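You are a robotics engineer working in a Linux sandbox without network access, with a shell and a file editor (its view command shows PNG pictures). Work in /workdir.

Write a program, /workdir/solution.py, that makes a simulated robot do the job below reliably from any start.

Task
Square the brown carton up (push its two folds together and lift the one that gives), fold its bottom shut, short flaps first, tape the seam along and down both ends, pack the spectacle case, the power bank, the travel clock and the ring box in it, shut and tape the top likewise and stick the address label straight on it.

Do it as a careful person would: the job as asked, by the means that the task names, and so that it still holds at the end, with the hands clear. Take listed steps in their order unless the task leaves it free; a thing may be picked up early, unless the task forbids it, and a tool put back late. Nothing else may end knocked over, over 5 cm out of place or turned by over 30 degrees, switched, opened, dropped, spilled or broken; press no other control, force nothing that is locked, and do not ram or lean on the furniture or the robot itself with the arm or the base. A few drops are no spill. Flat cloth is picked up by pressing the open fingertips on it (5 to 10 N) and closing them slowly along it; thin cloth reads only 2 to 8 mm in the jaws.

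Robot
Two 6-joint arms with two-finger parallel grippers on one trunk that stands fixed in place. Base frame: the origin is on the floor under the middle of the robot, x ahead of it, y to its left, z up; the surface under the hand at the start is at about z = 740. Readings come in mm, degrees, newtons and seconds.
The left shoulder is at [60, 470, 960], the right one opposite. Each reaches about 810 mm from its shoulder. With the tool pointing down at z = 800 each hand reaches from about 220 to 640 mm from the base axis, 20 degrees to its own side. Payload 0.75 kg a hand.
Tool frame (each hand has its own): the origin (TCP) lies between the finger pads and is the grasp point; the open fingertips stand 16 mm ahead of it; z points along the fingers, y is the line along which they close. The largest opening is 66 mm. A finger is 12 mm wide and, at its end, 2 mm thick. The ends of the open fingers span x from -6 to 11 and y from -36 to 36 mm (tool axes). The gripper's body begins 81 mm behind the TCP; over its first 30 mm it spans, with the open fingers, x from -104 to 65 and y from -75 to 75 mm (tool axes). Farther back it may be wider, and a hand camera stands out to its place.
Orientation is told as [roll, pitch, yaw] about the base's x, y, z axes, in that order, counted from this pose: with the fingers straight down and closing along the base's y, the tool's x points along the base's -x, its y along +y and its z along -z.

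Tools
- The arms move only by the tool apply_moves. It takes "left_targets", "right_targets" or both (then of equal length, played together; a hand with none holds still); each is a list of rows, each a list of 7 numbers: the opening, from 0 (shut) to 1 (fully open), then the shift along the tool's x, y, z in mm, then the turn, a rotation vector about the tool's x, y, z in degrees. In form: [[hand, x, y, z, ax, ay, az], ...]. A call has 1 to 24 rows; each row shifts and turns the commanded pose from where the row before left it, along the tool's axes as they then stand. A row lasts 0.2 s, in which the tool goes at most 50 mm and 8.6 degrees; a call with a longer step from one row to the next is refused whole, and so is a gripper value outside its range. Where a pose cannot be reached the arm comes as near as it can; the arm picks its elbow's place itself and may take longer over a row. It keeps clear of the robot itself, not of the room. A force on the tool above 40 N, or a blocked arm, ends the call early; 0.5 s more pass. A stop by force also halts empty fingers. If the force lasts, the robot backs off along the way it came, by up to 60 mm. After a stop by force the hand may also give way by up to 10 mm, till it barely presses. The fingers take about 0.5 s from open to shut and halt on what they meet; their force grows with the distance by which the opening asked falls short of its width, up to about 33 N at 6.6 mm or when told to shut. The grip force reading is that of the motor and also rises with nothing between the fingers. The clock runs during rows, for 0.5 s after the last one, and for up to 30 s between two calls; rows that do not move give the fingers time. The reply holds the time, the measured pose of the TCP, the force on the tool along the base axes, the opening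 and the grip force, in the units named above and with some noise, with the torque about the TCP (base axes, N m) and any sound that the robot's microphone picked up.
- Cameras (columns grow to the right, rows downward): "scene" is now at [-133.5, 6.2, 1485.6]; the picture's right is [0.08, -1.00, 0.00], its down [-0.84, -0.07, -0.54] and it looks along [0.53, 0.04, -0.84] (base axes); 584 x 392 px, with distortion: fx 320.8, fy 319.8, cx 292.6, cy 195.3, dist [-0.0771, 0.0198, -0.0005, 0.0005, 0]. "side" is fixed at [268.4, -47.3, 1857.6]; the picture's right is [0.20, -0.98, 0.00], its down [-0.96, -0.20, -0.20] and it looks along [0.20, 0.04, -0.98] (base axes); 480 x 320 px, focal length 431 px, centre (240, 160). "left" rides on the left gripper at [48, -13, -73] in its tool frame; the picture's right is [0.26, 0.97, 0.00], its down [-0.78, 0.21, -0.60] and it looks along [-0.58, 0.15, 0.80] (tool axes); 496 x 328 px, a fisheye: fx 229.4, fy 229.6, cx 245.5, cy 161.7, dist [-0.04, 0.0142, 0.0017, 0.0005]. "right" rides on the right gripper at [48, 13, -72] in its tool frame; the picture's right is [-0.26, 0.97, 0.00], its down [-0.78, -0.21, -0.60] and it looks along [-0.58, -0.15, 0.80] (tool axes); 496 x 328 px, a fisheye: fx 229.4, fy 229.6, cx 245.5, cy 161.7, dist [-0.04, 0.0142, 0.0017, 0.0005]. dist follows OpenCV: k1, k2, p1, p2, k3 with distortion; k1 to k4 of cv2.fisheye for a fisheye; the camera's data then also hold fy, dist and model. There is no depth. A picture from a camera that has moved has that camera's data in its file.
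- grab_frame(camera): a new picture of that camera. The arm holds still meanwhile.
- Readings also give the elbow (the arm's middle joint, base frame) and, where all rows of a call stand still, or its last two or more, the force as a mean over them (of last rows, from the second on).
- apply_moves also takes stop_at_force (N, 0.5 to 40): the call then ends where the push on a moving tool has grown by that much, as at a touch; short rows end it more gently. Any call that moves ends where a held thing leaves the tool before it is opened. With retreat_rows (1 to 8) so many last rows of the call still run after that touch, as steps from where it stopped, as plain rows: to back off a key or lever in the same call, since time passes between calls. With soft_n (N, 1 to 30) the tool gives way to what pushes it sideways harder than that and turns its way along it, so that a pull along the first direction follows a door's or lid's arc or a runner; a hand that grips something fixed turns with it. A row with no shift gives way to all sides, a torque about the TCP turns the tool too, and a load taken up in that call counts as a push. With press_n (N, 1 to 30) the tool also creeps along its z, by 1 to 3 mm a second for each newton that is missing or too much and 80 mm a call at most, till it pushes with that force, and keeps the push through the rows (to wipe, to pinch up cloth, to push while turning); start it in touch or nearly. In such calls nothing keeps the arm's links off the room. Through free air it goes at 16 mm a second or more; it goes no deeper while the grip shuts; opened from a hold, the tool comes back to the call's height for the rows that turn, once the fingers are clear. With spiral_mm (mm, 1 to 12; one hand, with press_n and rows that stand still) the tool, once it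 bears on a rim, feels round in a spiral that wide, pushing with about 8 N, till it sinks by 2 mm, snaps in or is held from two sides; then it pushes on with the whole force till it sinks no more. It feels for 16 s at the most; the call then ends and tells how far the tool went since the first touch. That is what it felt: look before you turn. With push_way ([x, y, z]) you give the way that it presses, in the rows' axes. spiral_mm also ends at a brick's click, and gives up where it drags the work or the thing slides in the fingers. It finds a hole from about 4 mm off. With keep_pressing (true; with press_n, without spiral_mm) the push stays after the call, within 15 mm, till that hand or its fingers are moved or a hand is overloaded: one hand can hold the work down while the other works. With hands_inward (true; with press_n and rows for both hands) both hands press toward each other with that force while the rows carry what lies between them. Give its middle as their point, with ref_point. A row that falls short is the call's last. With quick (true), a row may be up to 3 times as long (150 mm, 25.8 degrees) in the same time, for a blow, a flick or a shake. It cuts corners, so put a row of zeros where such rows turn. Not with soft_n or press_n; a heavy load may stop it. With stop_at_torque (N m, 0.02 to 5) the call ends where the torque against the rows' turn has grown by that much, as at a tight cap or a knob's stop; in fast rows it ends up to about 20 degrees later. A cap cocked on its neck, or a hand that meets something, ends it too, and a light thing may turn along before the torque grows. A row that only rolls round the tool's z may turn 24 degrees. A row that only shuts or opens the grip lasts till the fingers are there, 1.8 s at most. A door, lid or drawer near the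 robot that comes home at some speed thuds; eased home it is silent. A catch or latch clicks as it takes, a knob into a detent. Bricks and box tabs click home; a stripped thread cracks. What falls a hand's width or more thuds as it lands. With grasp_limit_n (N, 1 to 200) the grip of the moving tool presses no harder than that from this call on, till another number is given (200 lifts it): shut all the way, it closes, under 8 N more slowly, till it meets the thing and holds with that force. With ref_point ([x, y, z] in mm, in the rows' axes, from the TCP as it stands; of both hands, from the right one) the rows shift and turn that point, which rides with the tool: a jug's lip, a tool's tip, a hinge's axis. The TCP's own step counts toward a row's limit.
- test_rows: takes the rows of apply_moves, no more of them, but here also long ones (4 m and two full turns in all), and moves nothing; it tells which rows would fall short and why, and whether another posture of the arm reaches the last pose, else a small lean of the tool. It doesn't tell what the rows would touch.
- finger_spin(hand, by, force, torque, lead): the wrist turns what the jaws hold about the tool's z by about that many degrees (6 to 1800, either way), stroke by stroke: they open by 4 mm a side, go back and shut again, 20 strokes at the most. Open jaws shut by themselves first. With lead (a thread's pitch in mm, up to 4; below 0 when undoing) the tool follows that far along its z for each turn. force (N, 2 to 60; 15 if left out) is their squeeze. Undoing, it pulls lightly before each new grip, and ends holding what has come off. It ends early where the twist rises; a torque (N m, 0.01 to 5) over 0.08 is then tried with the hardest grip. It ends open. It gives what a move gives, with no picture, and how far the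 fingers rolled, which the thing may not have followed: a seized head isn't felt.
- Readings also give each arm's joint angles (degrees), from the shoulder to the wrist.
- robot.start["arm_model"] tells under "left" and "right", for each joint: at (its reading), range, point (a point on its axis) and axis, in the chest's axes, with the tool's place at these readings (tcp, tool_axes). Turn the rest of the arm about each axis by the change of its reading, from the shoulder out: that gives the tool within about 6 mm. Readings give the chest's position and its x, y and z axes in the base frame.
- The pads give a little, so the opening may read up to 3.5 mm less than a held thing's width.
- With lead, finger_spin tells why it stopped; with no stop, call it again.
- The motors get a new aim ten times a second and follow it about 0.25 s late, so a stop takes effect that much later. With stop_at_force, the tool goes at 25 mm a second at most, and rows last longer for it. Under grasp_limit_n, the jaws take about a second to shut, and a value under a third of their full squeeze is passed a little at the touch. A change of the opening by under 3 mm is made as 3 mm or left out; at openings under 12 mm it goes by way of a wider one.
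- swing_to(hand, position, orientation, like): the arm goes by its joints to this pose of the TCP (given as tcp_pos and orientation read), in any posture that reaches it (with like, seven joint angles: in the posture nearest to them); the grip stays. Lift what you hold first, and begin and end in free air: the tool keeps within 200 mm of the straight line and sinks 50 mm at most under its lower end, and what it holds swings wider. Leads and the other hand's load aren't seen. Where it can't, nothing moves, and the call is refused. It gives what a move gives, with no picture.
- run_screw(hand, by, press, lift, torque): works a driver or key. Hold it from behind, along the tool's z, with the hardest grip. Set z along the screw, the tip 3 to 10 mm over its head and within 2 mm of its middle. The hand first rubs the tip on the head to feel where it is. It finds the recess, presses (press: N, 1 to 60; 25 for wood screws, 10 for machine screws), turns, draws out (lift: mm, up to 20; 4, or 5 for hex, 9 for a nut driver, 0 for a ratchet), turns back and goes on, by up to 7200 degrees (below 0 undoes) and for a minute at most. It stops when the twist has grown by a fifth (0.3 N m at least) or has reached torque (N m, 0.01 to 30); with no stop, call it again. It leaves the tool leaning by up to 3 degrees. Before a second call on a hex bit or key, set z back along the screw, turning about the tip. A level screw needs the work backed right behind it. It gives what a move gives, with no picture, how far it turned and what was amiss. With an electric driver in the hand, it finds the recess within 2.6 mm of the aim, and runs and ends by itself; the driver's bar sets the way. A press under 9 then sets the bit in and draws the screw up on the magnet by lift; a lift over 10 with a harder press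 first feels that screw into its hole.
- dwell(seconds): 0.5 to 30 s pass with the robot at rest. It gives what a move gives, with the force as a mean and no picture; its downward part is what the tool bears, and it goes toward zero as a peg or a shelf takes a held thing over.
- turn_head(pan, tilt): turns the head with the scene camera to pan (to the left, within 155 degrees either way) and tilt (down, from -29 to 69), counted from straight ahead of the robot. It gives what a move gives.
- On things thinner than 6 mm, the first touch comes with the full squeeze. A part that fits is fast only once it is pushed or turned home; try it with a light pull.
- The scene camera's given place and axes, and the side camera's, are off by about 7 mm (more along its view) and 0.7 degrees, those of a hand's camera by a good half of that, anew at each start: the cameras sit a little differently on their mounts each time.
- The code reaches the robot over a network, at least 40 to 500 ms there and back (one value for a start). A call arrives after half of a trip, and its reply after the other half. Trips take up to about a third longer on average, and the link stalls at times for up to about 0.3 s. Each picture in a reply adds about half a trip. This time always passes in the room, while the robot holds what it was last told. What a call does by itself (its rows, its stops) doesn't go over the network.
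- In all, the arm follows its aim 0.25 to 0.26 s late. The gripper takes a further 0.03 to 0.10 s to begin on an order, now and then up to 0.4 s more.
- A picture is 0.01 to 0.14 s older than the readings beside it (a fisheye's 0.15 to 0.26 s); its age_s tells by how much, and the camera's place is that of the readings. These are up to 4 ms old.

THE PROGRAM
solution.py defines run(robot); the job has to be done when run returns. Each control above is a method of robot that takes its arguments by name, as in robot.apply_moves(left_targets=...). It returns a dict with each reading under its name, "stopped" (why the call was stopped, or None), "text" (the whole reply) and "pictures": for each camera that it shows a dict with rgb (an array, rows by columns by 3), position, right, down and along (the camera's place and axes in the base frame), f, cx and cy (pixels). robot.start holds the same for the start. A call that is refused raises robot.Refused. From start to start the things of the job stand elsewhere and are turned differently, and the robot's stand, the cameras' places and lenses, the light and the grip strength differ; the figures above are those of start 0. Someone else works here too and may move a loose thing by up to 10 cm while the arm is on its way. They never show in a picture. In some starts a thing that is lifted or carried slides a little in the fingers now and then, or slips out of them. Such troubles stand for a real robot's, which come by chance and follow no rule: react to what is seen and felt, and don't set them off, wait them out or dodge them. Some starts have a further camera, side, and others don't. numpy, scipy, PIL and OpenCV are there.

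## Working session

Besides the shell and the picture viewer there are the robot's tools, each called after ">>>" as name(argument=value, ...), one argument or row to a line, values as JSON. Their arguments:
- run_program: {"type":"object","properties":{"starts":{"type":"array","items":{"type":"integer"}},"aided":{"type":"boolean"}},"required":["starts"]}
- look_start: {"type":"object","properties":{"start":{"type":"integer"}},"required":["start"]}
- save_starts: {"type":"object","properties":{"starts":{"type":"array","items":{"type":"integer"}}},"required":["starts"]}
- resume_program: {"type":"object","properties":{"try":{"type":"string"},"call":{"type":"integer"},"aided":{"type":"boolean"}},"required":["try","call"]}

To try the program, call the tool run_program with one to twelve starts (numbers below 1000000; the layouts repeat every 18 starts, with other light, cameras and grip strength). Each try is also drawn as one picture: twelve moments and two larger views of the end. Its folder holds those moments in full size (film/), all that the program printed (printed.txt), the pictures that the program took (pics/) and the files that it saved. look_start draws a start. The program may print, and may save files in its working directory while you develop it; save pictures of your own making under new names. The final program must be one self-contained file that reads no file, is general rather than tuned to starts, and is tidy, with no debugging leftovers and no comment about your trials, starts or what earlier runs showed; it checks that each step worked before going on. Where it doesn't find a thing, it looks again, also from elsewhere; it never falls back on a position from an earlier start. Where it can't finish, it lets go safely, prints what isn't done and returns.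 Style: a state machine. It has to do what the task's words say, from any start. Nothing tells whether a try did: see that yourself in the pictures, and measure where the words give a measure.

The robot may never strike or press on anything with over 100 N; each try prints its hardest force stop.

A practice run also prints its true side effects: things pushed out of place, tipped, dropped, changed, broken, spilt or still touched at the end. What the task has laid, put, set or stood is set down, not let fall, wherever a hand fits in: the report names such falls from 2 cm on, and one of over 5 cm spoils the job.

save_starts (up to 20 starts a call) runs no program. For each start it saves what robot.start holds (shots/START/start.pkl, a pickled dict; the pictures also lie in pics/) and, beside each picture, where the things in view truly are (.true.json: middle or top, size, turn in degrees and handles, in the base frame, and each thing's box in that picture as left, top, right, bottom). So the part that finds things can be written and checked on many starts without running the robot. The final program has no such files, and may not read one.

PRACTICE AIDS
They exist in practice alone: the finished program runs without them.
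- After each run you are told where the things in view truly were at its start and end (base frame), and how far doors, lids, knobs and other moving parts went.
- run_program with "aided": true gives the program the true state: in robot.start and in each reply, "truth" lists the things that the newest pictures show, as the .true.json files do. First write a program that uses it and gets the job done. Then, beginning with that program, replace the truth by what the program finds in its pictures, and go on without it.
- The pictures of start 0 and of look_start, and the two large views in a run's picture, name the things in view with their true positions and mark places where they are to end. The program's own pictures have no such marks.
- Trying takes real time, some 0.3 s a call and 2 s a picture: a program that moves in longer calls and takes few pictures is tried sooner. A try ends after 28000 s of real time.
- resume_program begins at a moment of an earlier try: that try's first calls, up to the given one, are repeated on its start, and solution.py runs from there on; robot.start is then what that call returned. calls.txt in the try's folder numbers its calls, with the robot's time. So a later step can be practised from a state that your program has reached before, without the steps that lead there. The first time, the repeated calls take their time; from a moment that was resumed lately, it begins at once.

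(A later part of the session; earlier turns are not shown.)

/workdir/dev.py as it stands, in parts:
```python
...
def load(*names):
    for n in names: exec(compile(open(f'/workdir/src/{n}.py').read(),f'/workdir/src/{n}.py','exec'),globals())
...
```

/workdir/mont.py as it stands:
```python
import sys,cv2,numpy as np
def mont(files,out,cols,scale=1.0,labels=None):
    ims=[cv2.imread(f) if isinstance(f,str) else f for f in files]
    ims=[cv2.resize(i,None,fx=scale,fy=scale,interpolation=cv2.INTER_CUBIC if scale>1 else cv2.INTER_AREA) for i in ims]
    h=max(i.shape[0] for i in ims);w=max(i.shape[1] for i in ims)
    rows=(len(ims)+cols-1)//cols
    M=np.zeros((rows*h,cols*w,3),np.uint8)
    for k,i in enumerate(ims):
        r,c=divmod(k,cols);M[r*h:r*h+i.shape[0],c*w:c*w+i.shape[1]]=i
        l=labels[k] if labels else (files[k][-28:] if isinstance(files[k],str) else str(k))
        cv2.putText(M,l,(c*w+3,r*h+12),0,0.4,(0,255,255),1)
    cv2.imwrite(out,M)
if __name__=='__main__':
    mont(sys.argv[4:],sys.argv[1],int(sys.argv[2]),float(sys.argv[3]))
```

>>> run_program(
  starts=[10],
  aided=true,
)

```text
start 10: the program ran to its end; ended at 74 s after 46 calls; force stops 0; side effects: parcel left is still touched; parcel gun is still touched; picture: runs/026_start10/film.png
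truly, at the start (base frame, mm): brown carton middle [445.0, 45.0, 742.0], turned -90.0 degrees; spectacle case middle [487.0, 369.0, 757.0], turned -67.0 degrees; brown carton inside top [400.0, 45.0, 828.0], turned -90.0 degrees; power bank middle [599.0, 281.0, 751.0], turned -61.0 degrees; travel clock middle [296.0, 381.0, 753.0], turned -83.0 degrees; ring box middle [384.0, 406.0, 757.0], turned -53.0 degrees; address label middle [605.0, -410.0, 815.0], turned -90.0 degrees; brown carton front bottom flap middle [351.0, 45.0, 742.0], turned to 0.0 degrees (shut 90.0, open 0.0); brown carton back bottom flap middle [351.0, -125.0, 752.0], turned to 0.0 degrees (shut 90.0, open 0.0); brown carton left bottom flap middle [355.0, 80.0, 749.0], turned to 0.0 degrees (shut 90.0, open 0.0); brown carton left wall middle [445.0, 80.0, 749.0], turned to 2.0 degrees (shut 90.0, open 0.0); brown carton back wall middle [445.0, -125.0, 752.0], turned to 178.0 degrees (shut 90.0, open 0.0); brown carton front top flap middle [539.0, 45.0, 742.0], turned to 0.0 degrees (shut 90.0, open 0.0); brown carton left top flap middle [535.0, 80.0, 749.0], turned to 0.0 degrees (shut 90.0, open 0.0); brown carton back top flap middle [539.0, -125.0, 752.0], turned to 0.0 degrees (shut 90.0, open 0.0); red tape gun middle [411.0, -396.0, 769.0], turned 45.0 degrees
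truly, at the end (base frame, mm): spectacle case middle [487.0, 369.0, 757.0], turned -67.0 degrees; brown carton inside top [407.0, 33.0, 828.0], turned -90.0 degrees; power bank middle [599.0, 281.0, 751.0], turned -61.0 degrees; travel clock middle [296.0, 381.0, 753.0], turned -83.0 degrees; ring box middle [384.0, 406.0, 757.0], turned -53.0 degrees; address label middle [605.0, -410.0, 815.0], turned -90.0 degrees; brown carton left wall middle [451.0, 68.0, 749.0], turned to 2.0 degrees (shut 90.0, open 0.0); red tape gun middle [436.0, -134.0, 977.0], turned 87.0 degrees; brown carton front bottom flap middle [357.0, 33.0, 742.0], turned to 0.0 degrees (shut 90.0, open 0.0); brown carton left bottom flap middle [361.0, 68.0, 749.0], turned to 0.0 degrees (shut 90.0, open 0.0); brown carton front top flap middle [545.0, 33.0, 742.0], turned to 0.0 degrees (shut 90.0, open 0.0); brown carton left top flap middle [541.0, 68.0, 749.0], turned to 0.0 degrees (shut 90.0, open 0.0); brown carton back wall middle [451.0, -137.0, 752.0], turned to 178.0 degrees (shut 90.0, open 0.0); brown carton back bottom flap middle [357.0, -137.0, 752.0], turned to 0.0 degrees (shut 90.0, open 0.0); brown carton back top flap middle [545.0, -137.0, 751.0], turned to 0.4 degrees (shut 90.0, open 0.0); carton leaflet middle [814.0, -40.0, 873.0], turned -90.0 degrees
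truly, parts that move: brown carton front bottom flap turns from 90 (shut) to 0 (open) degrees: 0 at the start, 0 to 0 on the way, 0 at the end; brown carton back bottom flap turns from 90 (shut) to 0 (open) degrees: 0 at the start, 0 to 0 on the way, 0 at the end; brown carton left bottom flap turns from 90 (shut) to 0 (open) degrees: 0 at the start, 0 to 0 on the way, 0 at the end; brown carton left wall turns from 90 (shut) to 0 (open) degrees: 2 at the start, 2 to 2 on the way, 2 at the end; brown carton back wall turns from 90 (shut) to 0 (open) degrees: 178 at the start, 178 to 178 on the way, 178 at the end; brown carton front top flap turns from 90 (shut) to 0 (open) degrees: 0 at the start, 0 to 0 on the way, 0 at the end; brown carton left top flap turns from 90 (shut) to 0 (open) degrees: 0 at the start, 0 to 0 on the way, 0 at the end; brown carton back top flap turns from 90 (shut) to 0 (open) degrees: 0 at the start, 0 to 0.4 on the way, 0.4 at the end
#13 at ([411.0, -396.0, 769.0], 45.0, 0, [[357.0, -474.0, 769.0]]) lag [-1. -0. -1.] F [-5.  2.  7.] w 66.0 
#14 shut ([413.0, -397.0, 769.0], 46.0, 0, [[360.0, -476.0, 769.0]]) lag [-1. -0. -1.] F [-6.  1.  6.] w 22.0 
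#15 40 ([413.0, -400.0, 805.0], 44.0, 3, [[358.0, -477.0, 810.0]]) lag [0. 2. 1.] F [  7.  -3. -14.] w 21.7 
#16 200 ([415.0, -405.0, 969.0], 43.0, 2, [[358.0, -481.0, 973.0]]) lag [0. 8. 0.] F [  2.   2. -14.] w 21.7 
#19 5s ([416.0, -405.0, 971.0], 43.0, 2, [[359.0, -482.0, 975.0]]) lag [0. 8. 0.] F [  2.   2. -14.] w 21.7 
#21 stood ([577.0, -137.0, 1012.0], 77.0, 94, [[558.0, -143.0, 1105.0]]) lag [-7.  9. -4.] F [-23.  -9. -12.] w 21.7 
[ 551. -130. 1102.]
== checkpoint stood call 26
#27 790 ([577.0, -136.0, 942.0], 78.0, 94, [[559.0, -142.0, 1035.0]]) lag [-8.  8. -4.] F [4. 0. 1.] w 21.7 
#28 775 ([577.0, -136.0, 927.0], 80.0, 94, [[559.0, -141.0, 1020.0]]) lag [-8.  7. -3.] F [ 1. -1.  1.] w 21.7 
#29 765 ([577.0, -136.0, 917.0], 80.0, 94, [[558.0, -142.0, 1010.0]]) lag [-7.  7. -4.] F [3. 0. 1.] w 21.7 
#30 755 ([578.0, -135.0, 908.0], 78.0, 94, [[559.0, -141.0, 1001.0]]) lag [-8.  6. -5.] F [4. 1. 2.] w 21.7 
#33 500 ([559.0, -135.0, 908.0], 82.0, 94, [[541.0, -141.0, 1001.0]]) lag [-9.  6. -5.] F [20.  7. -1.] w 21.7 
#35 470 ([529.0, -135.0, 908.0], 81.0, 94, [[511.0, -141.0, 1001.0]]) lag [-9.  6. -5.] F [18.  6. -1.] w 21.7 
#37 440 ([498.0, -135.0, 908.0], 80.0, 94, [[480.0, -140.0, 1001.0]]) lag [-8.  6. -5.] F [16.  6. -2.] w 21.7 
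#39 410 ([470.0, -134.0, 908.0], 78.0, 94, [[451.0, -140.0, 1001.0]]) lag [-10.   6.  -5.] F [15.  6. -3.] w 21.7 
#41 380 ([439.0, -133.0, 908.0], 76.0, 94, [[420.0, -138.0, 1001.0]]) lag [-8.  4. -5.] F [14.  6. -3.] w 21.7 
#44 up ([435.0, -134.0, 977.0], 87.0, 93, [[418.0, -139.0, 1070.0]]) lag [-6.  5.  1.] F [  1.   1. -12.] w 21.7
```

```bash
cd /workdir; ls runs/026_start10/pics/*.png | xargs -n1 basename | tr '\n' ' '; f=$(ls runs/026_start10/pics/*left.png); python3 mont.py v/m.png 3 1.2 $(echo "$f" | sed -n '3p;5p;8p;9p') $(ls runs/026_start10/pics/*scene.png | tail -2)
```

```text
000_left.png 000_right.png 000_scene.png 000_side.png 010_right.png 011_scene.png 015_right.png 021_right.png 022_scene.png 028_scene.png 029_left.png 030_right.png 039_left.png 040_scene.png 042_left.png 044_left.png 047_left.png 049_left.png 051_left.png 053_scene.png 055_left.png 056_scene.png 
```

View /workdir/v/m.png

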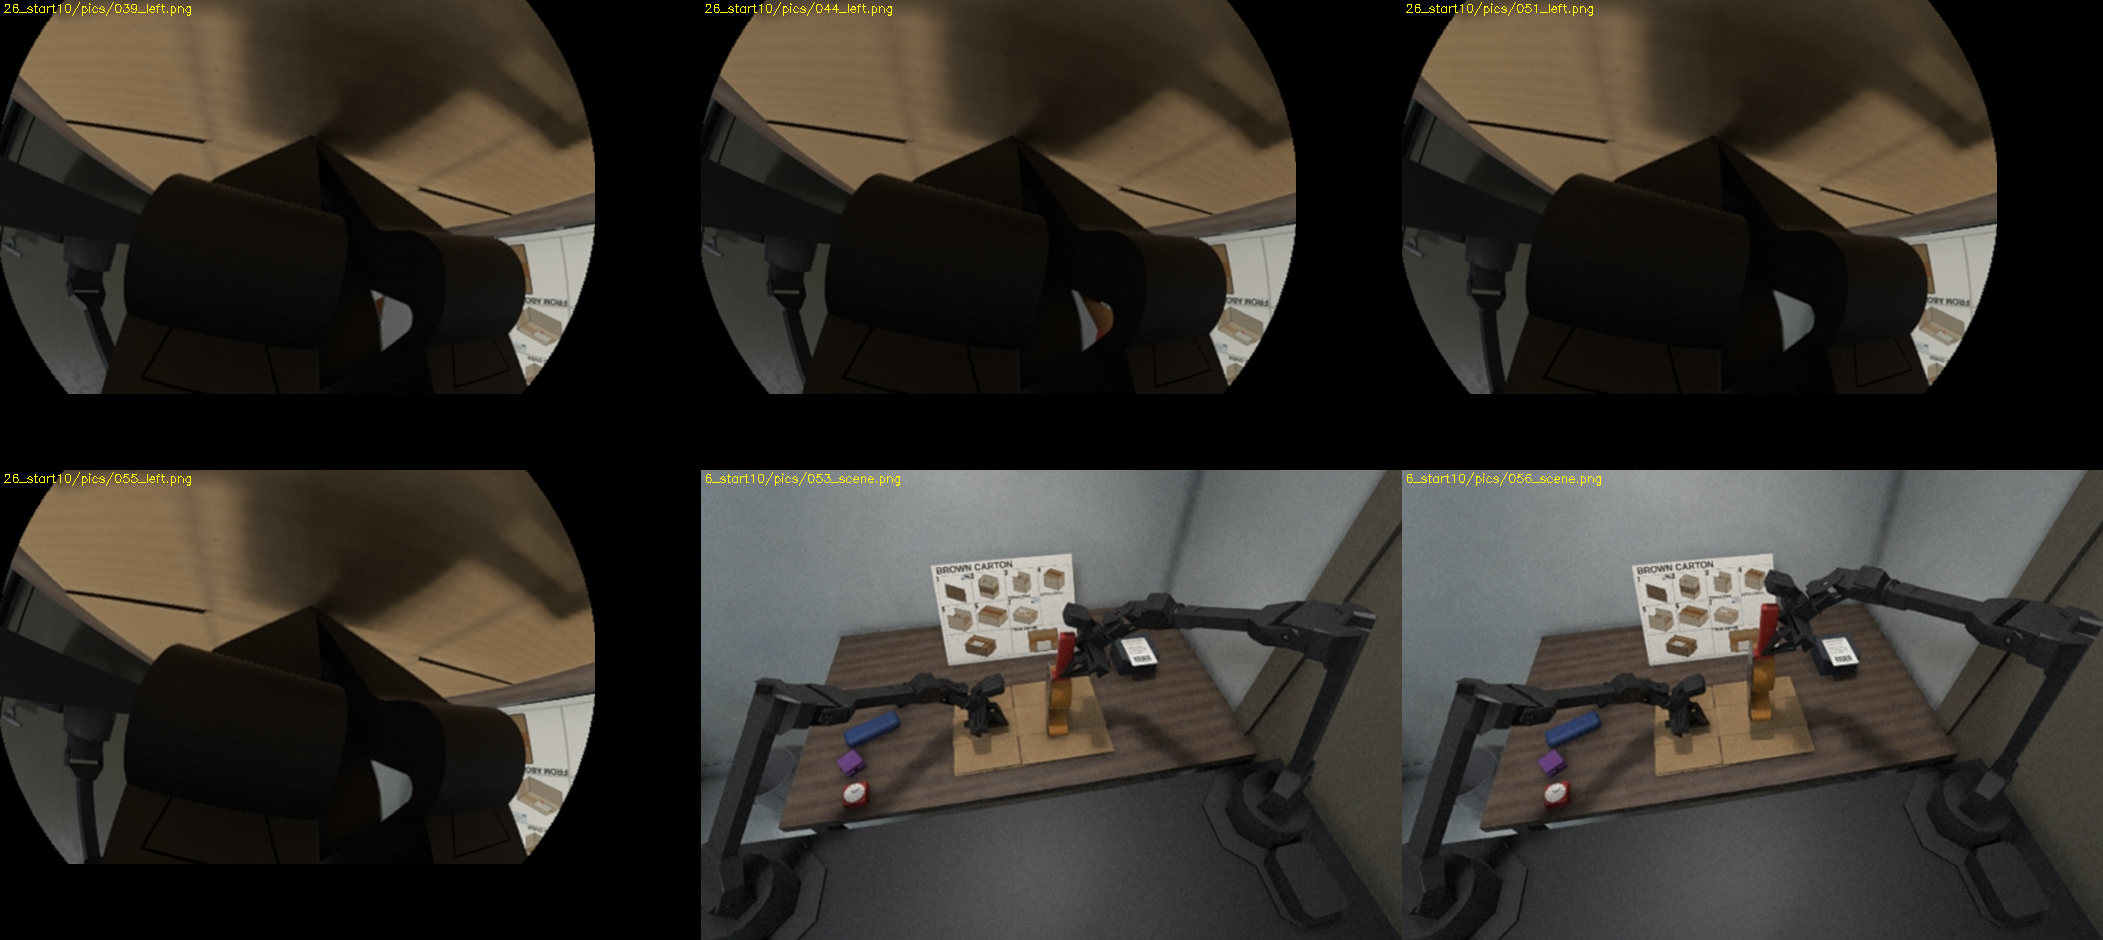

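```bash
cd /workdir; ls; wc -l src/*.py
```

```text
__pycache__
an1.py
an2.py
an3.py
an4.py
an5.py
chk.py
dev.py
g1.py
k1.py
mk.sh
mont.py
pics
runs
shots
solution.py
src
start0
tab.py
v
  143 src/arm.py
   48 src/cam.py
   67 src/dbg.py
   41 src/e1.py
   43 src/e2.py
   21 src/e3.py
   29 src/e4.py
   32 src/e5.py
   35 src/e6.py
   40 src/e7.py
   25 src/e8.py
  136 src/kin.py
  660 total
```

```bash
cd /workdir; cat src/kin.py src/cam.py src/arm.py
```

```text
import math
import re
import cv2
import numpy as np
from scipy.optimize import least_squares
from scipy.spatial.transform import Rotation

X, Y, Z = np.eye(3)
DOWN = np.diag([-1.0, 1.0, -1.0])
SIDE = {"left": 1.0, "right": -1.0}


def vec(*v):
    return np.array(v, float)


def unit(v):
    return np.asarray(v, float) / max(np.linalg.norm(v), 1e-12)


def rot(axis, degrees):
    return cv2.Rodrigues(unit(axis) * math.radians(degrees))[0]


def rotvec(R):
    return np.degrees(Rotation.from_matrix(R).as_rotvec())


def from_rotvec(v):
    return cv2.Rodrigues(np.radians(np.asarray(v, float)))[0]


def pose(p, R=None):
    T = np.eye(4)
    T[:3, 3] = p
    if R is not None:
        T[:3, :3] = R
    return T


def inv(T):
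    return pose(-T[:3, :3].T @ T[:3, 3], T[:3, :3].T)


def apply(T, p):
    return np.asarray(p, float) @ T[:3, :3].T + T[:3, 3]


def from_rpy(rpy):
    return rot(Z, rpy[2]) @ rot(Y, rpy[1]) @ rot(X, rpy[0]) @ DOWN


def to_rpy(R):
    return Rotation.from_matrix(R @ DOWN.T).as_euler("xyz", degrees=True)


def aim(z, y):
    """Tool axes with the fingers along z, closing as nearly along y as can be."""
    z = unit(z)
    y = unit(np.asarray(y, float) - z * np.dot(y, z))
    return np.column_stack([np.cross(y, z), y, z])


def blend(A, B, s):
    R = A[:3, :3] @ from_rotvec(s * rotvec(A[:3, :3].T @ B[:3, :3]))
    return pose(A[:3, 3] + s * (B[:3, 3] - A[:3, 3]), R)


def wrap(a, period=360.0):
    return (a + period / 2) % period - period / 2


UPPER, FORE, HAND = vec(59.55, 0, 300.0), 300.0, 199.8
LOW = vec(-175, -104, 2, -175, -105, -175)
HIGH = vec(175, 70, 178, 175, 126, 175)
FLANGE = np.column_stack([-Z, Y, X])


class Kinematics:
    """One arm; joints are waist, shoulder, elbow, forearm roll, wrist pitch, wrist roll."""

    def __init__(self, name):
        self.shoulder = vec(60, 470 * SIDE[name], 960)
        s = -SIDE[name]
        self.sign = vec(s, 1, 1, s, 1, s)

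    def chain(self, q):
        a = np.asarray(q) * self.sign
        R1 = rot(Z, a[0])
        R2 = R1 @ rot(Y, a[1])
        R3 = R2 @ rot(Y, a[2] - 90)
        R4 = R3 @ rot(X, a[3])
        R5 = R4 @ rot(Y, a[4])
        R6 = R5 @ rot(X, a[5])
        elbow = self.shoulder + R2 @ UPPER
        wrist = elbow + FORE * R3[:, 0]
        points = [self.shoulder, self.shoulder, elbow, wrist, wrist, wrist]
        axes = np.array([Z, R1[:, 1], R1[:, 1], R3[:, 0], R4[:, 1], R5[:, 0]]) * self.sign[:, None]
        return pose(wrist + HAND * R6[:, 0], R6 @ FLANGE), points, axes

    def fk(self, q):
        return self.chain(q)[0]

    def jacobian(self, q):
        T, points, axes = self.chain(q)
        return np.vstack([np.cross(axes, T[:3, 3] - np.array(points)).T, axes.T])

    def ik(self, T, near):
        """The elbow-up joints nearest to near, and by how many mm the wrist is out of reach."""
        w = T[:3, 3] - HAND * T[:3, 2] - self.shoulder
        a0 = math.degrees(math.atan2(w[1], w[0]))
        r, L = math.hypot(w[0], w[1]), np.linalg.norm(UPPER)
        d = math.hypot(r, w[2])
        short = max(0.0, d - (L + FORE - 0.01))
        d -= short
        lift = math.atan2(w[2], r) + math.acos(np.clip((L * L + d * d - FORE ** 2) / (2 * L * d), -1, 1))
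        inner = math.acos(np.clip((L * L + FORE ** 2 - d * d) / (2 * L * FORE), -1, 1))
        lean = math.degrees(math.atan2(UPPER[0], UPPER[2]))
        a1 = 90 - math.degrees(lift) - lean
        a2 = 180 - math.degrees(inner) + lean
        M = (rot(Z, a0) @ rot(Y, a1 + a2 - 90)).T @ T[:3, :3] @ FLANGE.T
        a4 = math.degrees(math.acos(np.clip(M[0, 0], -1, 1)))
        a3 = math.degrees(math.atan2(M[1, 0], -M[2, 0]))
        a5 = math.degrees(math.atan2(M[0, 1], M[0, 2]))
        options = [vec(a0, a1, a2, a3, a4, a5), vec(a0, a1, a2, a3 + 180, -a4, a5 + 180)]
        options = [near + wrap(o * self.sign - near) for o in options]
        return min(options, key=lambda o: np.abs(o - near).sum()), short

    def solve(self, T):
        """The joints with the wrist bent forward, and the least room they have in degrees or mm."""
        q, short = self.ik(T, vec(0, 0, 90, 0, 90, 0))
        if q[4] < 0:
            q[3:] = q[3] + 180, -q[4], q[5] + 180
        q = wrap(q)
        reach = np.linalg.norm(UPPER) + FORE - np.linalg.norm(T[:3, 3] - HAND * T[:3, 2] - self.shoulder)
        return q, min(reach, q[4], *(q - LOW), *(HIGH - q))
class Picture:
    """A camera picture with its lens and its place in the base frame."""

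    def __init__(self, data):
        self.rgb = np.asarray(data["rgb"])
        axes = np.column_stack([data["right"], data["down"], data["along"]])
        u, _, v = np.linalg.svd(axes)
        self.T = pose(data["position"], u @ v)
        self.focal = vec(data["f"], data.get("fy", data["f"]))
        self.centre = vec(data["cx"], data["cy"])
        self.dist = np.asarray(data.get("dist", np.zeros(5)), float)
        self.fisheye = data.get("model") == "fisheye"
        self.size = vec(self.rgb.shape[1], self.rgb.shape[0])

    def project(self, points, T=None):
        c = apply(inv(self.T if T is None else T), np.atleast_2d(points))
        k = self.dist
        if self.fisheye:
            r = np.maximum(np.hypot(c[..., 0], c[..., 1]), 1e-9)
            t = np.minimum(np.arctan2(r, c[..., 2]), 1.8)
            t2 = t * t
            xy = c[..., :2] * (t * (1 + t2 * (k[0] + t2 * (k[1] + t2 * (k[2] + t2 * k[3])))) / r)[..., None]
        else:
            x, y = np.moveaxis(np.clip(c[..., :2] / np.maximum(c[..., 2:], 1e-3), -3, 3), -1, 0)
            r2 = x * x + y * y
            g = 1 + r2 * (k[0] + r2 * (k[1] + r2 * k[4]))
            xy = np.stack([x * g + 2 * k[2] * x * y + k[3] * (r2 + 2 * x * x),
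                           y * g + k[2] * (r2 + 2 * y * y) + 2 * k[3] * x * y], -1)
        return xy * self.focal + self.centre

    def rays(self, pixels):
        xy = ((np.atleast_2d(pixels) - self.centre) / self.focal).astype(float)
        if self.fisheye:
            d = np.maximum(np.linalg.norm(xy, axis=1), 1e-9)
            t, k = d.copy(), self.dist
            for _ in range(8):
                t2 = t * t
                t = d / (1 + t2 * (k[0] + t2 * (k[1] + t2 * (k[2] + t2 * k[3]))))
            c = np.column_stack([xy * (np.sin(t) / d)[:, None], np.cos(t)])
        else:
            xy = cv2.undistortPoints(xy[:, None], np.eye(3), self.dist)[:, 0]
            c = np.column_stack([xy, np.ones(len(xy))])
            c /= np.linalg.norm(c, axis=1)[:, None]
        return c @ self.T[:3, :3].T

    def on_level(self, pixels, z):
        d = self.rays(pixels)
        return self.T[:3, 3] + d * ((z - self.T[2, 3]) / np.minimum(d[:, 2], -1e-3))[:, None]
PLAY = vec(0.17, 0.95, 0.42, 0.24, 0.25, 0.25)
STIFFNESS = vec(150, 400, 400, 70, 70, 20)
OPENING = 66.0
TICK = 0.2


class Failed(Exception):
    """A step did not work out."""


class Arm:
    """Tracks one arm's command and leads each joint by its friction band."""

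    def __init__(self, name, reply):
        self.name = name
        self.kin = Kinematics(name)
        self.read(reply)
        self.grip = round(self.width / OPENING, 2)
        self.trim = np.zeros(6)
        self.anchor()

    def read(self, reply):
        n = self.name
        self.T = pose(reply[n + "_tcp_pos"], from_rpy(reply[n + "_orientation"]))
        self.q = np.delete(reply[n + "_joint angles"], 2)
        self.width = reply[n + "_width"]
        self.force = vec(*reply.get(n + "_mean force", reply[n + "_contact_force"]))
        self.torque = vec(*reply[n + "_ft_torque"])

    def anchor(self):
        self.goal = self.T.copy()
        self.q_goal = self.kin.ik(self.T, self.q)[0]
        self.lead = np.zeros(6)
        self.push, self.load = np.zeros(3), np.zeros(3)
        self.command = self.kin.fk(self.q_goal)

    def lag(self):
        return self.goal[:3, 3] - self.T[:3, 3]

    def row(self, goal, grip):
        q, short = self.kin.ik(goal, self.q_goal)
        if short > 1 or (q < LOW).any() or (q > HIGH).any(): print('LIMIT', self.name, q, round(short))
        self.lead = np.clip(self.lead + 6 * (q - self.q_goal), -PLAY, PLAY)
        change = self.push - self.load
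        self.load = self.load + change * min(1.0, 5.0 / max(np.linalg.norm(change), 1e-9))
        bend = np.degrees(self.kin.jacobian(q)[:3].T @ self.load / 1000 / STIFFNESS)
        self.goal, self.q_goal, self.grip = goal, q, grip
        target = self.kin.fk(q + self.lead + self.trim + bend)
        step = inv(self.command) @ target
        shift, turn = step[:3, 3], rotvec(step[:3, :3])
        scale = min(1.0, 49.5 / max(np.linalg.norm(shift), 1e-9), 8.5 / max(np.linalg.norm(turn), 1e-9))
        self.command = self.command @ pose(shift * scale, from_rotvec(turn * scale))
        return [float(v) for v in (grip, *(shift * scale), *(turn * scale))]

    def correct(self):
        error = self.q_goal - self.kin.ik(self.T, self.q)[0]
        lead = np.where(np.abs(error) > 0.08, PLAY * np.sign(error), self.lead)
        self.trim += np.clip(0.8 * error * (lead * self.lead > 0.5 * PLAY ** 2), -1.5, 1.5)
        self.lead = lead


class Body:
    """Both arms and the cameras."""

    def __init__(self, robot):
        self.robot = robot
        self.arms = {name: Arm(name, robot.start) for name in SIDE}
        self.left, self.right = self.arms["left"], self.arms["right"]

    def update(self, reply):
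        for arm in self.arms.values():
            arm.read(reply)
        return reply

    def look(self, camera):
        return Picture(self.robot.grab_frame(camera=camera)["pictures"][camera])

    def play(self, steps, **options):
        """Runs lists of (pose, grip) for one arm or both; False where a stop ended them."""
        count = max(len(s) for s in steps.values())
        for first in range(0, count, 24):
            rows = {name + "_targets": [self.arms[name].row(*s[min(i, len(s) - 1)])
                                        for i in range(first, min(count, first + 24))]
                    for name, s in steps.items()}
            reply = self.update(self.robot.apply_moves(**rows, **options))
            if reply["stopped"]:
                print("stopped:", reply["stopped"])
                for arm in self.arms.values():
                    arm.anchor()
                return False
        return True

    def move(self, speed=120.0, turn=30.0, rest=1, grip=None, settle=0, **paths):
        """Moves the named arms together through their poses."""
        options = {k: paths.pop(k) for k in list(paths) if k not in SIDE}
        paths = {n: [self.arms[n].goal] + (list(p) if isinstance(p, list) else [p]) for n, p in paths.items()}
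        legs = max(len(p) for p in paths.values())
        paths = {n: p + p[-1:] * (legs - len(p)) for n, p in paths.items()}
        times = [0.0]
        for i in range(1, legs):
            times.append(times[-1] + max(1e-3, *(max(
                np.linalg.norm(p[i][:3, 3] - p[i - 1][:3, 3]) / speed,
                np.linalg.norm(rotvec(p[i - 1][:3, :3].T @ p[i][:3, :3])) / turn) for p in paths.values())))
        count = int(math.ceil(times[-1] / TICK))
        where = np.interp(np.arange(1, count + 1) / count * times[-1], times, np.arange(legs))
        steps = {}
        for n, p in paths.items():
            g = self.arms[n].grip if grip is None else grip
            poses = [blend(p[min(int(w), legs - 2)], p[min(int(w), legs - 2) + 1], w - min(int(w), legs - 2))
                     for w in where]
            steps[n] = [(T, g) for T in poses + poses[-1:] * rest]
        done = self.play(steps, **options)
        if done and settle:
            self.settle(*paths, within=settle)
        return done

    def travel(self, rate=45.0, grip=None, settle=0, **goals):
        """Moves the named arms joint by joint, so that no wrist runs into a limit."""
        ends = {n: self.arms[n].kin.solve(T)[0] for n, T in goals.items()}
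        sweep = max(np.abs((q - self.arms[n].q_goal) * vec(2, 2, 1.6, 1, 1, 1)).max() for n, q in ends.items())
        shares = np.linspace(0, 1, int(math.ceil(sweep / rate / TICK * 1.3)) + 2)[1:]
        steps = {}
        for n, q in ends.items():
            arm = self.arms[n]
            poses = [arm.kin.fk(arm.q_goal + s * (q - arm.q_goal)) for s in shares]
            steps[n] = [(T, arm.grip if grip is None else grip) for T in poses + poses[-1:] * 2]
        done = self.play(steps)
        if done and settle:
            self.settle(*goals, within=settle)
        return done

    def settle(self, *names, within=1.5):
        for _ in range(4):
            off = [self.arms[n] for n in names if np.linalg.norm(self.arms[n].lag()) > within]
            if not off:
                return
            for arm in off:
                arm.correct()
            self.play({arm.name: [(arm.goal, arm.grip)] * 2 for arm in off})

    def jaws(self, name, grip, rows=3, **options):
        self.play({name: [(self.arms[name].goal, grip)] * rows}, **options)
        return self.arms[name].width
```

```bash
cd /workdir; cat src/dbg.py src/e7.py src/e8.py
```

```text
import pickle, glob, os, json
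np.set_printoptions(precision=1, suppress=True, linewidth=200)
class Spy:
    def __init__(s, robot):
        s.r = robot; s.start = robot.start; s.Refused = robot.Refused; s.n = 0; s.t = robot.start['t']
        s.truth = robot.start.get('truth'); s.log = []; s.pics = []
    def __getattr__(s, k):
        f = getattr(s.r, k)
        def g(**a):
            r = f(**a); s.n += 1; s.t = r.get('t', s.t); s.truth = r.get('truth', s.truth); s.last = r
            for line in r['text'].split('\n'):
                if any(w in line.split(':')[0] for w in ('sound', 'hear', 'micro', 'note')): print('   !!', s.n, line)
            if k == 'grab_frame': s.pics.append((s.n, a['camera'], r['pictures'][a['camera']], s.truth))
            return r
        return g
def T_(spy, name):
    for t in spy.truth or []:
        if t['name'] == name or t['name'] == 'brown carton ' + name: return t
def tell(b, label='', pics=()):
    spy = b.robot
    for c in pics: b.look(c)
    s = ''
    for t in spy.truth or []:
        n = t['name'].replace('brown carton', '').strip()
        if 'now' in t: s += ' %s=%g' % (''.join(w[0] for w in n.split()) if not n.startswith('back') else 'k' + ''.join(w[0] for w in n.split()[1:]), t['now'])
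    c = T_(spy, 'inside'); d = T_(spy, 'brown carton')
    print('#%d t%.0f %s' % (spy.n, spy.t, label), *['| %s %s lag%s F%s w%.0f' % (a.name[0], a.T[:3, 3].round(), a.lag().round(), a.force.round(), a.width) for a in b.arms.values()])
    if pics: print('     ', s, 'in', c and (c['top'], c['yaw']), 'fw', d and (d['centre'], d['yaw'], d['tilt']))
def save(b, name, **extra):
    spy = b.robot
    b.update(spy.dwell(seconds=0.5))
    pickle.dump(dict(t=spy.t, n=spy.n, arms={n:{k:v for k,v in a.__dict__.items() if k!='kin'} for n,a in b.arms.items()}, extra=extra, name=name, tcp=spy.last['right_tcp_pos']), open('ck_%s_%d.pkl' % (name, spy.n), 'wb'))
    print('== checkpoint', name, 'call', spy.n)
def begin(robot):
    spy = Spy(robot); b = Body(spy)
    if spy.t > 0:
        for f in sorted(glob.glob('/workdir/runs/*/ck_*.pkl'), reverse=True):
            try: c = pickle.load(open(f, 'rb'))
            except Exception: continue
            if abs(c['t'] - spy.t) < 0.11 and np.linalg.norm(np.subtract(c['tcp'], robot.start['right_tcp_pos'])) < 1.5:
                [a.__dict__.update(c['arms'][n]) for n,a in b.arms.items()]; spy.n = c['n']; b.update(robot.start)
                print('resumed', f); return b, c['name'], c['extra']
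        print('NO CHECKPOINT at', spy.t)
    return b, None, {}
def tip(p, z, y, ahead=16):
    R = aim(z, y); return pose(np.asarray(p, float) - ahead * R[:, 2], R)
def dirn(az, el):
    az, el = math.radians(az), math.radians(el); return vec(math.cos(az) * math.cos(el), math.sin(az) * math.cos(el), -math.sin(el))

def campose(h,p,at,right):
    s=SIDE[h]
    C=np.column_stack([[.26*s,.97,0],[-.78,.21*s,-.6],[-.58,.15*s,.8]]);C=aim(C[:,2],C[:,1])
    z=unit(np.array(at,float)-p);x=unit(np.array(right,float)-z*np.dot(right,z));R=np.column_stack([x,np.cross(z,x),z])@C.T
    return pose(np.array(p)-R@vec(48,-13*s,-72),R)
def at(p,z,y,local):
    R=aim(z,y); return pose(np.asarray(p,float)-R@vec(*local),R)
def walls(b):
    d={t['name'][13:]:t for t in b.robot.truth if t['name'].startswith('brown')};c=T_(b.robot,'brown carton')
    print('      ',' '.join('%s=%g'%(k,t['now']) for k,t in d.items() if 'wall' in k),c and (c['centre'],c['yaw'],c['tilt']))

def gunpose(p,a,h): a=unit(a);h=unit(h);return pose(p,np.column_stack([a,np.cross(h,a),h]))
def gun_at(p,m,lean):
    l=math.radians(lean);T=gunpose((0,0,0),-Z*math.cos(l)-m*math.sin(l),-np.cross(m,Z))
    T[:3,3]=p-T[:3,:3]@vec(242,-31,0);return T
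def gun(b,s=''):
    g=T_(b.robot,'red tape gun');R=b.right
    print('#%d'%b.robot.n,s,g and (g['centre'],g['yaw'],g['tilt'],g['handles']),'lag',R.lag().round(),'F',R.force.round(),'w',R.width,[t for t in b.robot.truth if 'tape' in t['name'] and 'gun' not in t['name']] or '')
def run(robot):
    b,ck,ex=begin(robot);L,R=b.left,b.right
    RT=(0,-33,16);LT=(-6,0,16)
    def lp(y,z,el=67): return at((440,y,z),dirn(-90,el),X,LT)
    def rp(y,z,el=78): return at((440,y,z),dirn(90,el),Y,RT)
    def tips(): return apply(L.T,LT),apply(R.T,RT)
    if not ck:
        y0=45;h=10
        b.jaws('left',0)
        b.move(left=lp(y0+135,800),right=rp(y0-315,800),turn=40);b.look('scene')
        b.move(left=lp(y0+135,755),right=rp(y0-315,755),speed=80)
        b.move(left=lp(y0+135,737),right=rp(y0-315,735),speed=30)
        zl,zr=[t[2] for t in tips()];yl=tips()[0][1]
        b.move(right=rp(y0-315,zr+h),speed=30)
        b.move(right=rp(y0-300,zr+h),speed=30)
        hh=tips()[1][2]-zr;h2=h+(h-hh)*.7
        y=y0-300
        while y-tips()[1][1]<6:
            y+=6;b.move(right=rp(y,zr+h2),speed=30)
        yr=tips()[1][1]
    else: yl,yr,zl,zr,h2=180.4,-220.5,743.1,739.8,10
    def arc(a,r=0):
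        el=78-max(0,a-60)*.4;s,c=math.sin(math.radians(a)),math.cos(math.radians(a))
        return rp(yr+170*(1-c)-r*s,zr+h2-3+170*s-r*c,el=el)
    def go(a,f,pr=True):
        d=unit(vec(0,240+170*math.cos(math.radians(a)),-170*math.sin(math.radians(a))))
        L.push=vec(0,-f*d[1]*.6,-10);R.push=f*d
        b.move(left=lp(yl,zl+min(3,a/20),el=max(42,67-max(0,a-20)*.6)),right=arc(a),speed=40,rest=3)
        if pr: print(a,f,tips()[1],R.force,end='');walls(b)
    b.look('scene')
    a0=50
    for A,hold in ((50,1),(70,1),(86,1),(86,15),(98,1)):
        for a in list(range(a0,A,10))+[A]: go(a,6,a==A)
        b.robot.dwell(seconds=hold)
        L.push=vec(0,0,-8);R.push=np.zeros(3)
        T=R.goal;P=[pose(T[:3,3]+vec(0,-15,20),T[:3,:3]),pose(T[:3,3]+vec(0,-130,40),T[:3,:3])]
        b.move(right=P,speed=40,rest=2);print('   free',end='');walls(b)
        b.robot.dwell(seconds=5);print('   5s',end='');walls(b);b.look('scene')
        a0=int(T_(b.robot,'left wall')['now'])-3
        T=arc(a0);b.move(right=[pose(T[:3,3]+vec(0,-30,60),T[:3,:3]),pose(T[:3,3]+vec(0,-30,0),T[:3,:3]),T],speed=60,rest=2)
def run(robot):
    b,ck,ex=begin(robot);L,R=b.left,b.right
    g=math.radians(45);grip=pose((45,0,0),aim((math.sin(g),0,-math.cos(g)),(0,-1,0)))
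    G=gunpose((357,-474,769),(1,1,0),Z);up=lambda T,d:pose(T[:3,3]+d*Z,T[:3,:3])
    m=-X
    if not ck:
        b.robot.turn_head(pan=-10,tilt=50)
        b.travel(right=up(G@grip,200),left=tip((430,60,850),dirn(-90,50),X));b.jaws('left',0);b.move(right=up(G@grip,50),settle=2);b.look('right');b.look('scene')
        b.move(right=G@grip,speed=50,settle=2);b.look('right');gun(b,'at')
        b.jaws('right',0,5);gun(b,'shut')
        R.push=vec(0,0,4)
        b.move(right=up(G@grip,40),speed=30,rest=3);gun(b,'40')
        b.move(right=up(G@grip,200),speed=50,rest=3);gun(b,'200');b.look('right');b.look('scene')
        b.robot.dwell(seconds=5);gun(b,'5s')
        b.travel(right=gun_at(vec(520,-130,860),m,0)@grip,rate=30);gun(b,'stood');b.look('scene');b.look('left');b.look('right')
        print(gun_at(vec(520,-130,860),m,0)[:3,3])
        b.move(left=tip((430,0,750),dirn(-90,50),X),speed=50)
        save(b,'stood')
    for z in (790,775,765,755):
        b.move(right=gun_at(vec(520,-130,z),m,0)@grip,speed=30,rest=3);gun(b,z)
    b.look('left');b.look('scene')
    for x in (500,470,440,410,380):
        b.move(right=gun_at(vec(x,-130,755),m,0)@grip,speed=30,rest=3);gun(b,x);b.look('left')
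    b.look('scene')
    b.move(right=gun_at(vec(380,-130,830),m,0)@grip,speed=30,rest=3);gun(b,'up');b.look('left');b.look('scene')
```

View /workdir/start0/pics/000_scene.png

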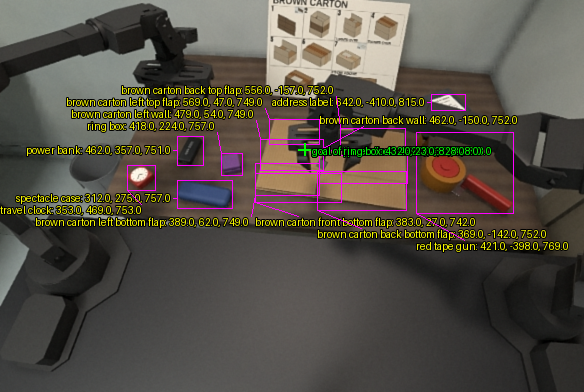

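```bash
cd /workdir; ls runs; ls runs/026*; ls runs/026*/pics runs/026*/film; cat runs/026*/printed.txt; python3 -c "
import json
for t in json.load(open([f for f in __import__('glob').glob('shots/10/**/*scene*.true.json',recursive=True)][0])): print(t)
" 2>&1 | head -40
```

```text
002_start1
003_start1
004_start1
004_start10
004_start7
005_start1
006_start1
007_start1
008_start1
009_start10
010_start10
011_start10
012_start10
013_start10
014_start10
015_start10
016_start10
017_start10
018_start10
019_start10
020_start10
021_start10
022_start10
023_start10
024_start10
025_start10
026_start10
calls.txt
ck_stood_26.pkl
film
film.png
pics
printed.txt
solution.py
runs/026_start10/film:
00_0s.png
01_12s.png
02_15s.png
03_28s.png
04_28s.png
05_40s.png
06_43s.png
07_57s.png
08_57s.png
09_69s.png
10_70s.png
11_74s.png

runs/026_start10/pics:
000_left.json
000_left.png
000_right.json
000_right.png
000_scene.json
000_scene.png
000_side.json
000_side.png
010_right.json
010_right.png
011_scene.json
011_scene.png
015_right.json
015_right.png
021_right.json
021_right.png
022_scene.json
022_scene.png
028_scene.json
028_scene.png
029_left.json
029_left.png
030_right.json
030_right.png
039_left.json
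039_left.png
040_scene.json
040_scene.png
042_left.json
042_left.png
044_left.json
044_left.png
047_left.json
047_left.png
049_left.json
049_left.png
051_left.json
051_left.png
053_scene.json
053_scene.png
055_left.json
055_left.png
056_scene.json
056_scene.png
#13 at ([411.0, -396.0, 769.0], 45.0, 0, [[357.0, -474.0, 769.0]]) lag [-1. -0. -1.] F [-5.  2.  7.] w 66.0 
#14 shut ([413.0, -397.0, 769.0], 46.0, 0, [[360.0, -476.0, 769.0]]) lag [-1. -0. -1.] F [-6.  1.  6.] w 22.0 
#15 40 ([413.0, -400.0, 805.0], 44.0, 3, [[358.0, -477.0, 810.0]]) lag [0. 2. 1.] F [  7.  -3. -14.] w 21.7 
#16 200 ([415.0, -405.0, 969.0], 43.0, 2, [[358.0, -481.0, 973.0]]) lag [0. 8. 0.] F [  2.   2. -14.] w 21.7 
#19 5s ([416.0, -405.0, 971.0], 43.0, 2, [[359.0, -482.0, 975.0]]) lag [0. 8. 0.] F [  2.   2. -14.] w 21.7 
#21 stood ([577.0, -137.0, 1012.0], 77.0, 94, [[558.0, -143.0, 1105.0]]) lag [-7.  9. -4.] F [-23.  -9. -12.] w 21.7 
[ 551. -130. 1102.]
== checkpoint stood call 26
#27 790 ([577.0, -136.0, 942.0], 78.0, 94, [[559.0, -142.0, 1035.0]]) lag [-8.  8. -4.] F [4. 0. 1.] w 21.7 
#28 775 ([577.0, -136.0, 927.0], 80.0, 94, [[559.0, -141.0, 1020.0]]) lag [-8.  7. -3.] F [ 1. -1.  1.] w 21.7 
#29 765 ([577.0, -136.0, 917.0], 80.0, 94, [[558.0, -142.0, 1010.0]]) lag [-7.  7. -4.] F [3. 0. 1.] w 21.7 
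#30 755 ([578.0, -135.0, 908.0], 78.0, 94, [[559.0, -141.0, 1001.0]]) lag [-8.  6. -5.] F [4. 1. 2.] w 21.7 
#33 500 ([559.0, -135.0, 908.0], 82.0, 94, [[541.0, -141.0, 1001.0]]) lag [-9.  6. -5.] F [20.  7. -1.] w 21.7 
#35 470 ([529.0, -135.0, 908.0], 81.0, 94, [[511.0, -141.0, 1001.0]]) lag [-9.  6. -5.] F [18.  6. -1.] w 21.7 
#37 440 ([498.0, -135.0, 908.0], 80.0, 94, [[480.0, -140.0, 1001.0]]) lag [-8.  6. -5.] F [16.  6. -2.] w 21.7 
#39 410 ([470.0, -134.0, 908.0], 78.0, 94, [[451.0, -140.0, 1001.0]]) lag [-10.   6.  -5.] F [15.  6. -3.] w 21.7 
#41 380 ([439.0, -133.0, 908.0], 76.0, 94, [[420.0, -138.0, 1001.0]]) lag [-8.  4. -5.] F [14.  6. -3.] w 21.7 
#44 up ([435.0, -134.0, 977.0], 87.0, 93, [[418.0, -139.0, 1070.0]]) lag [-6.  5.  1.] F [  1.   1. -12.] w 21.7 
time_s
things
```

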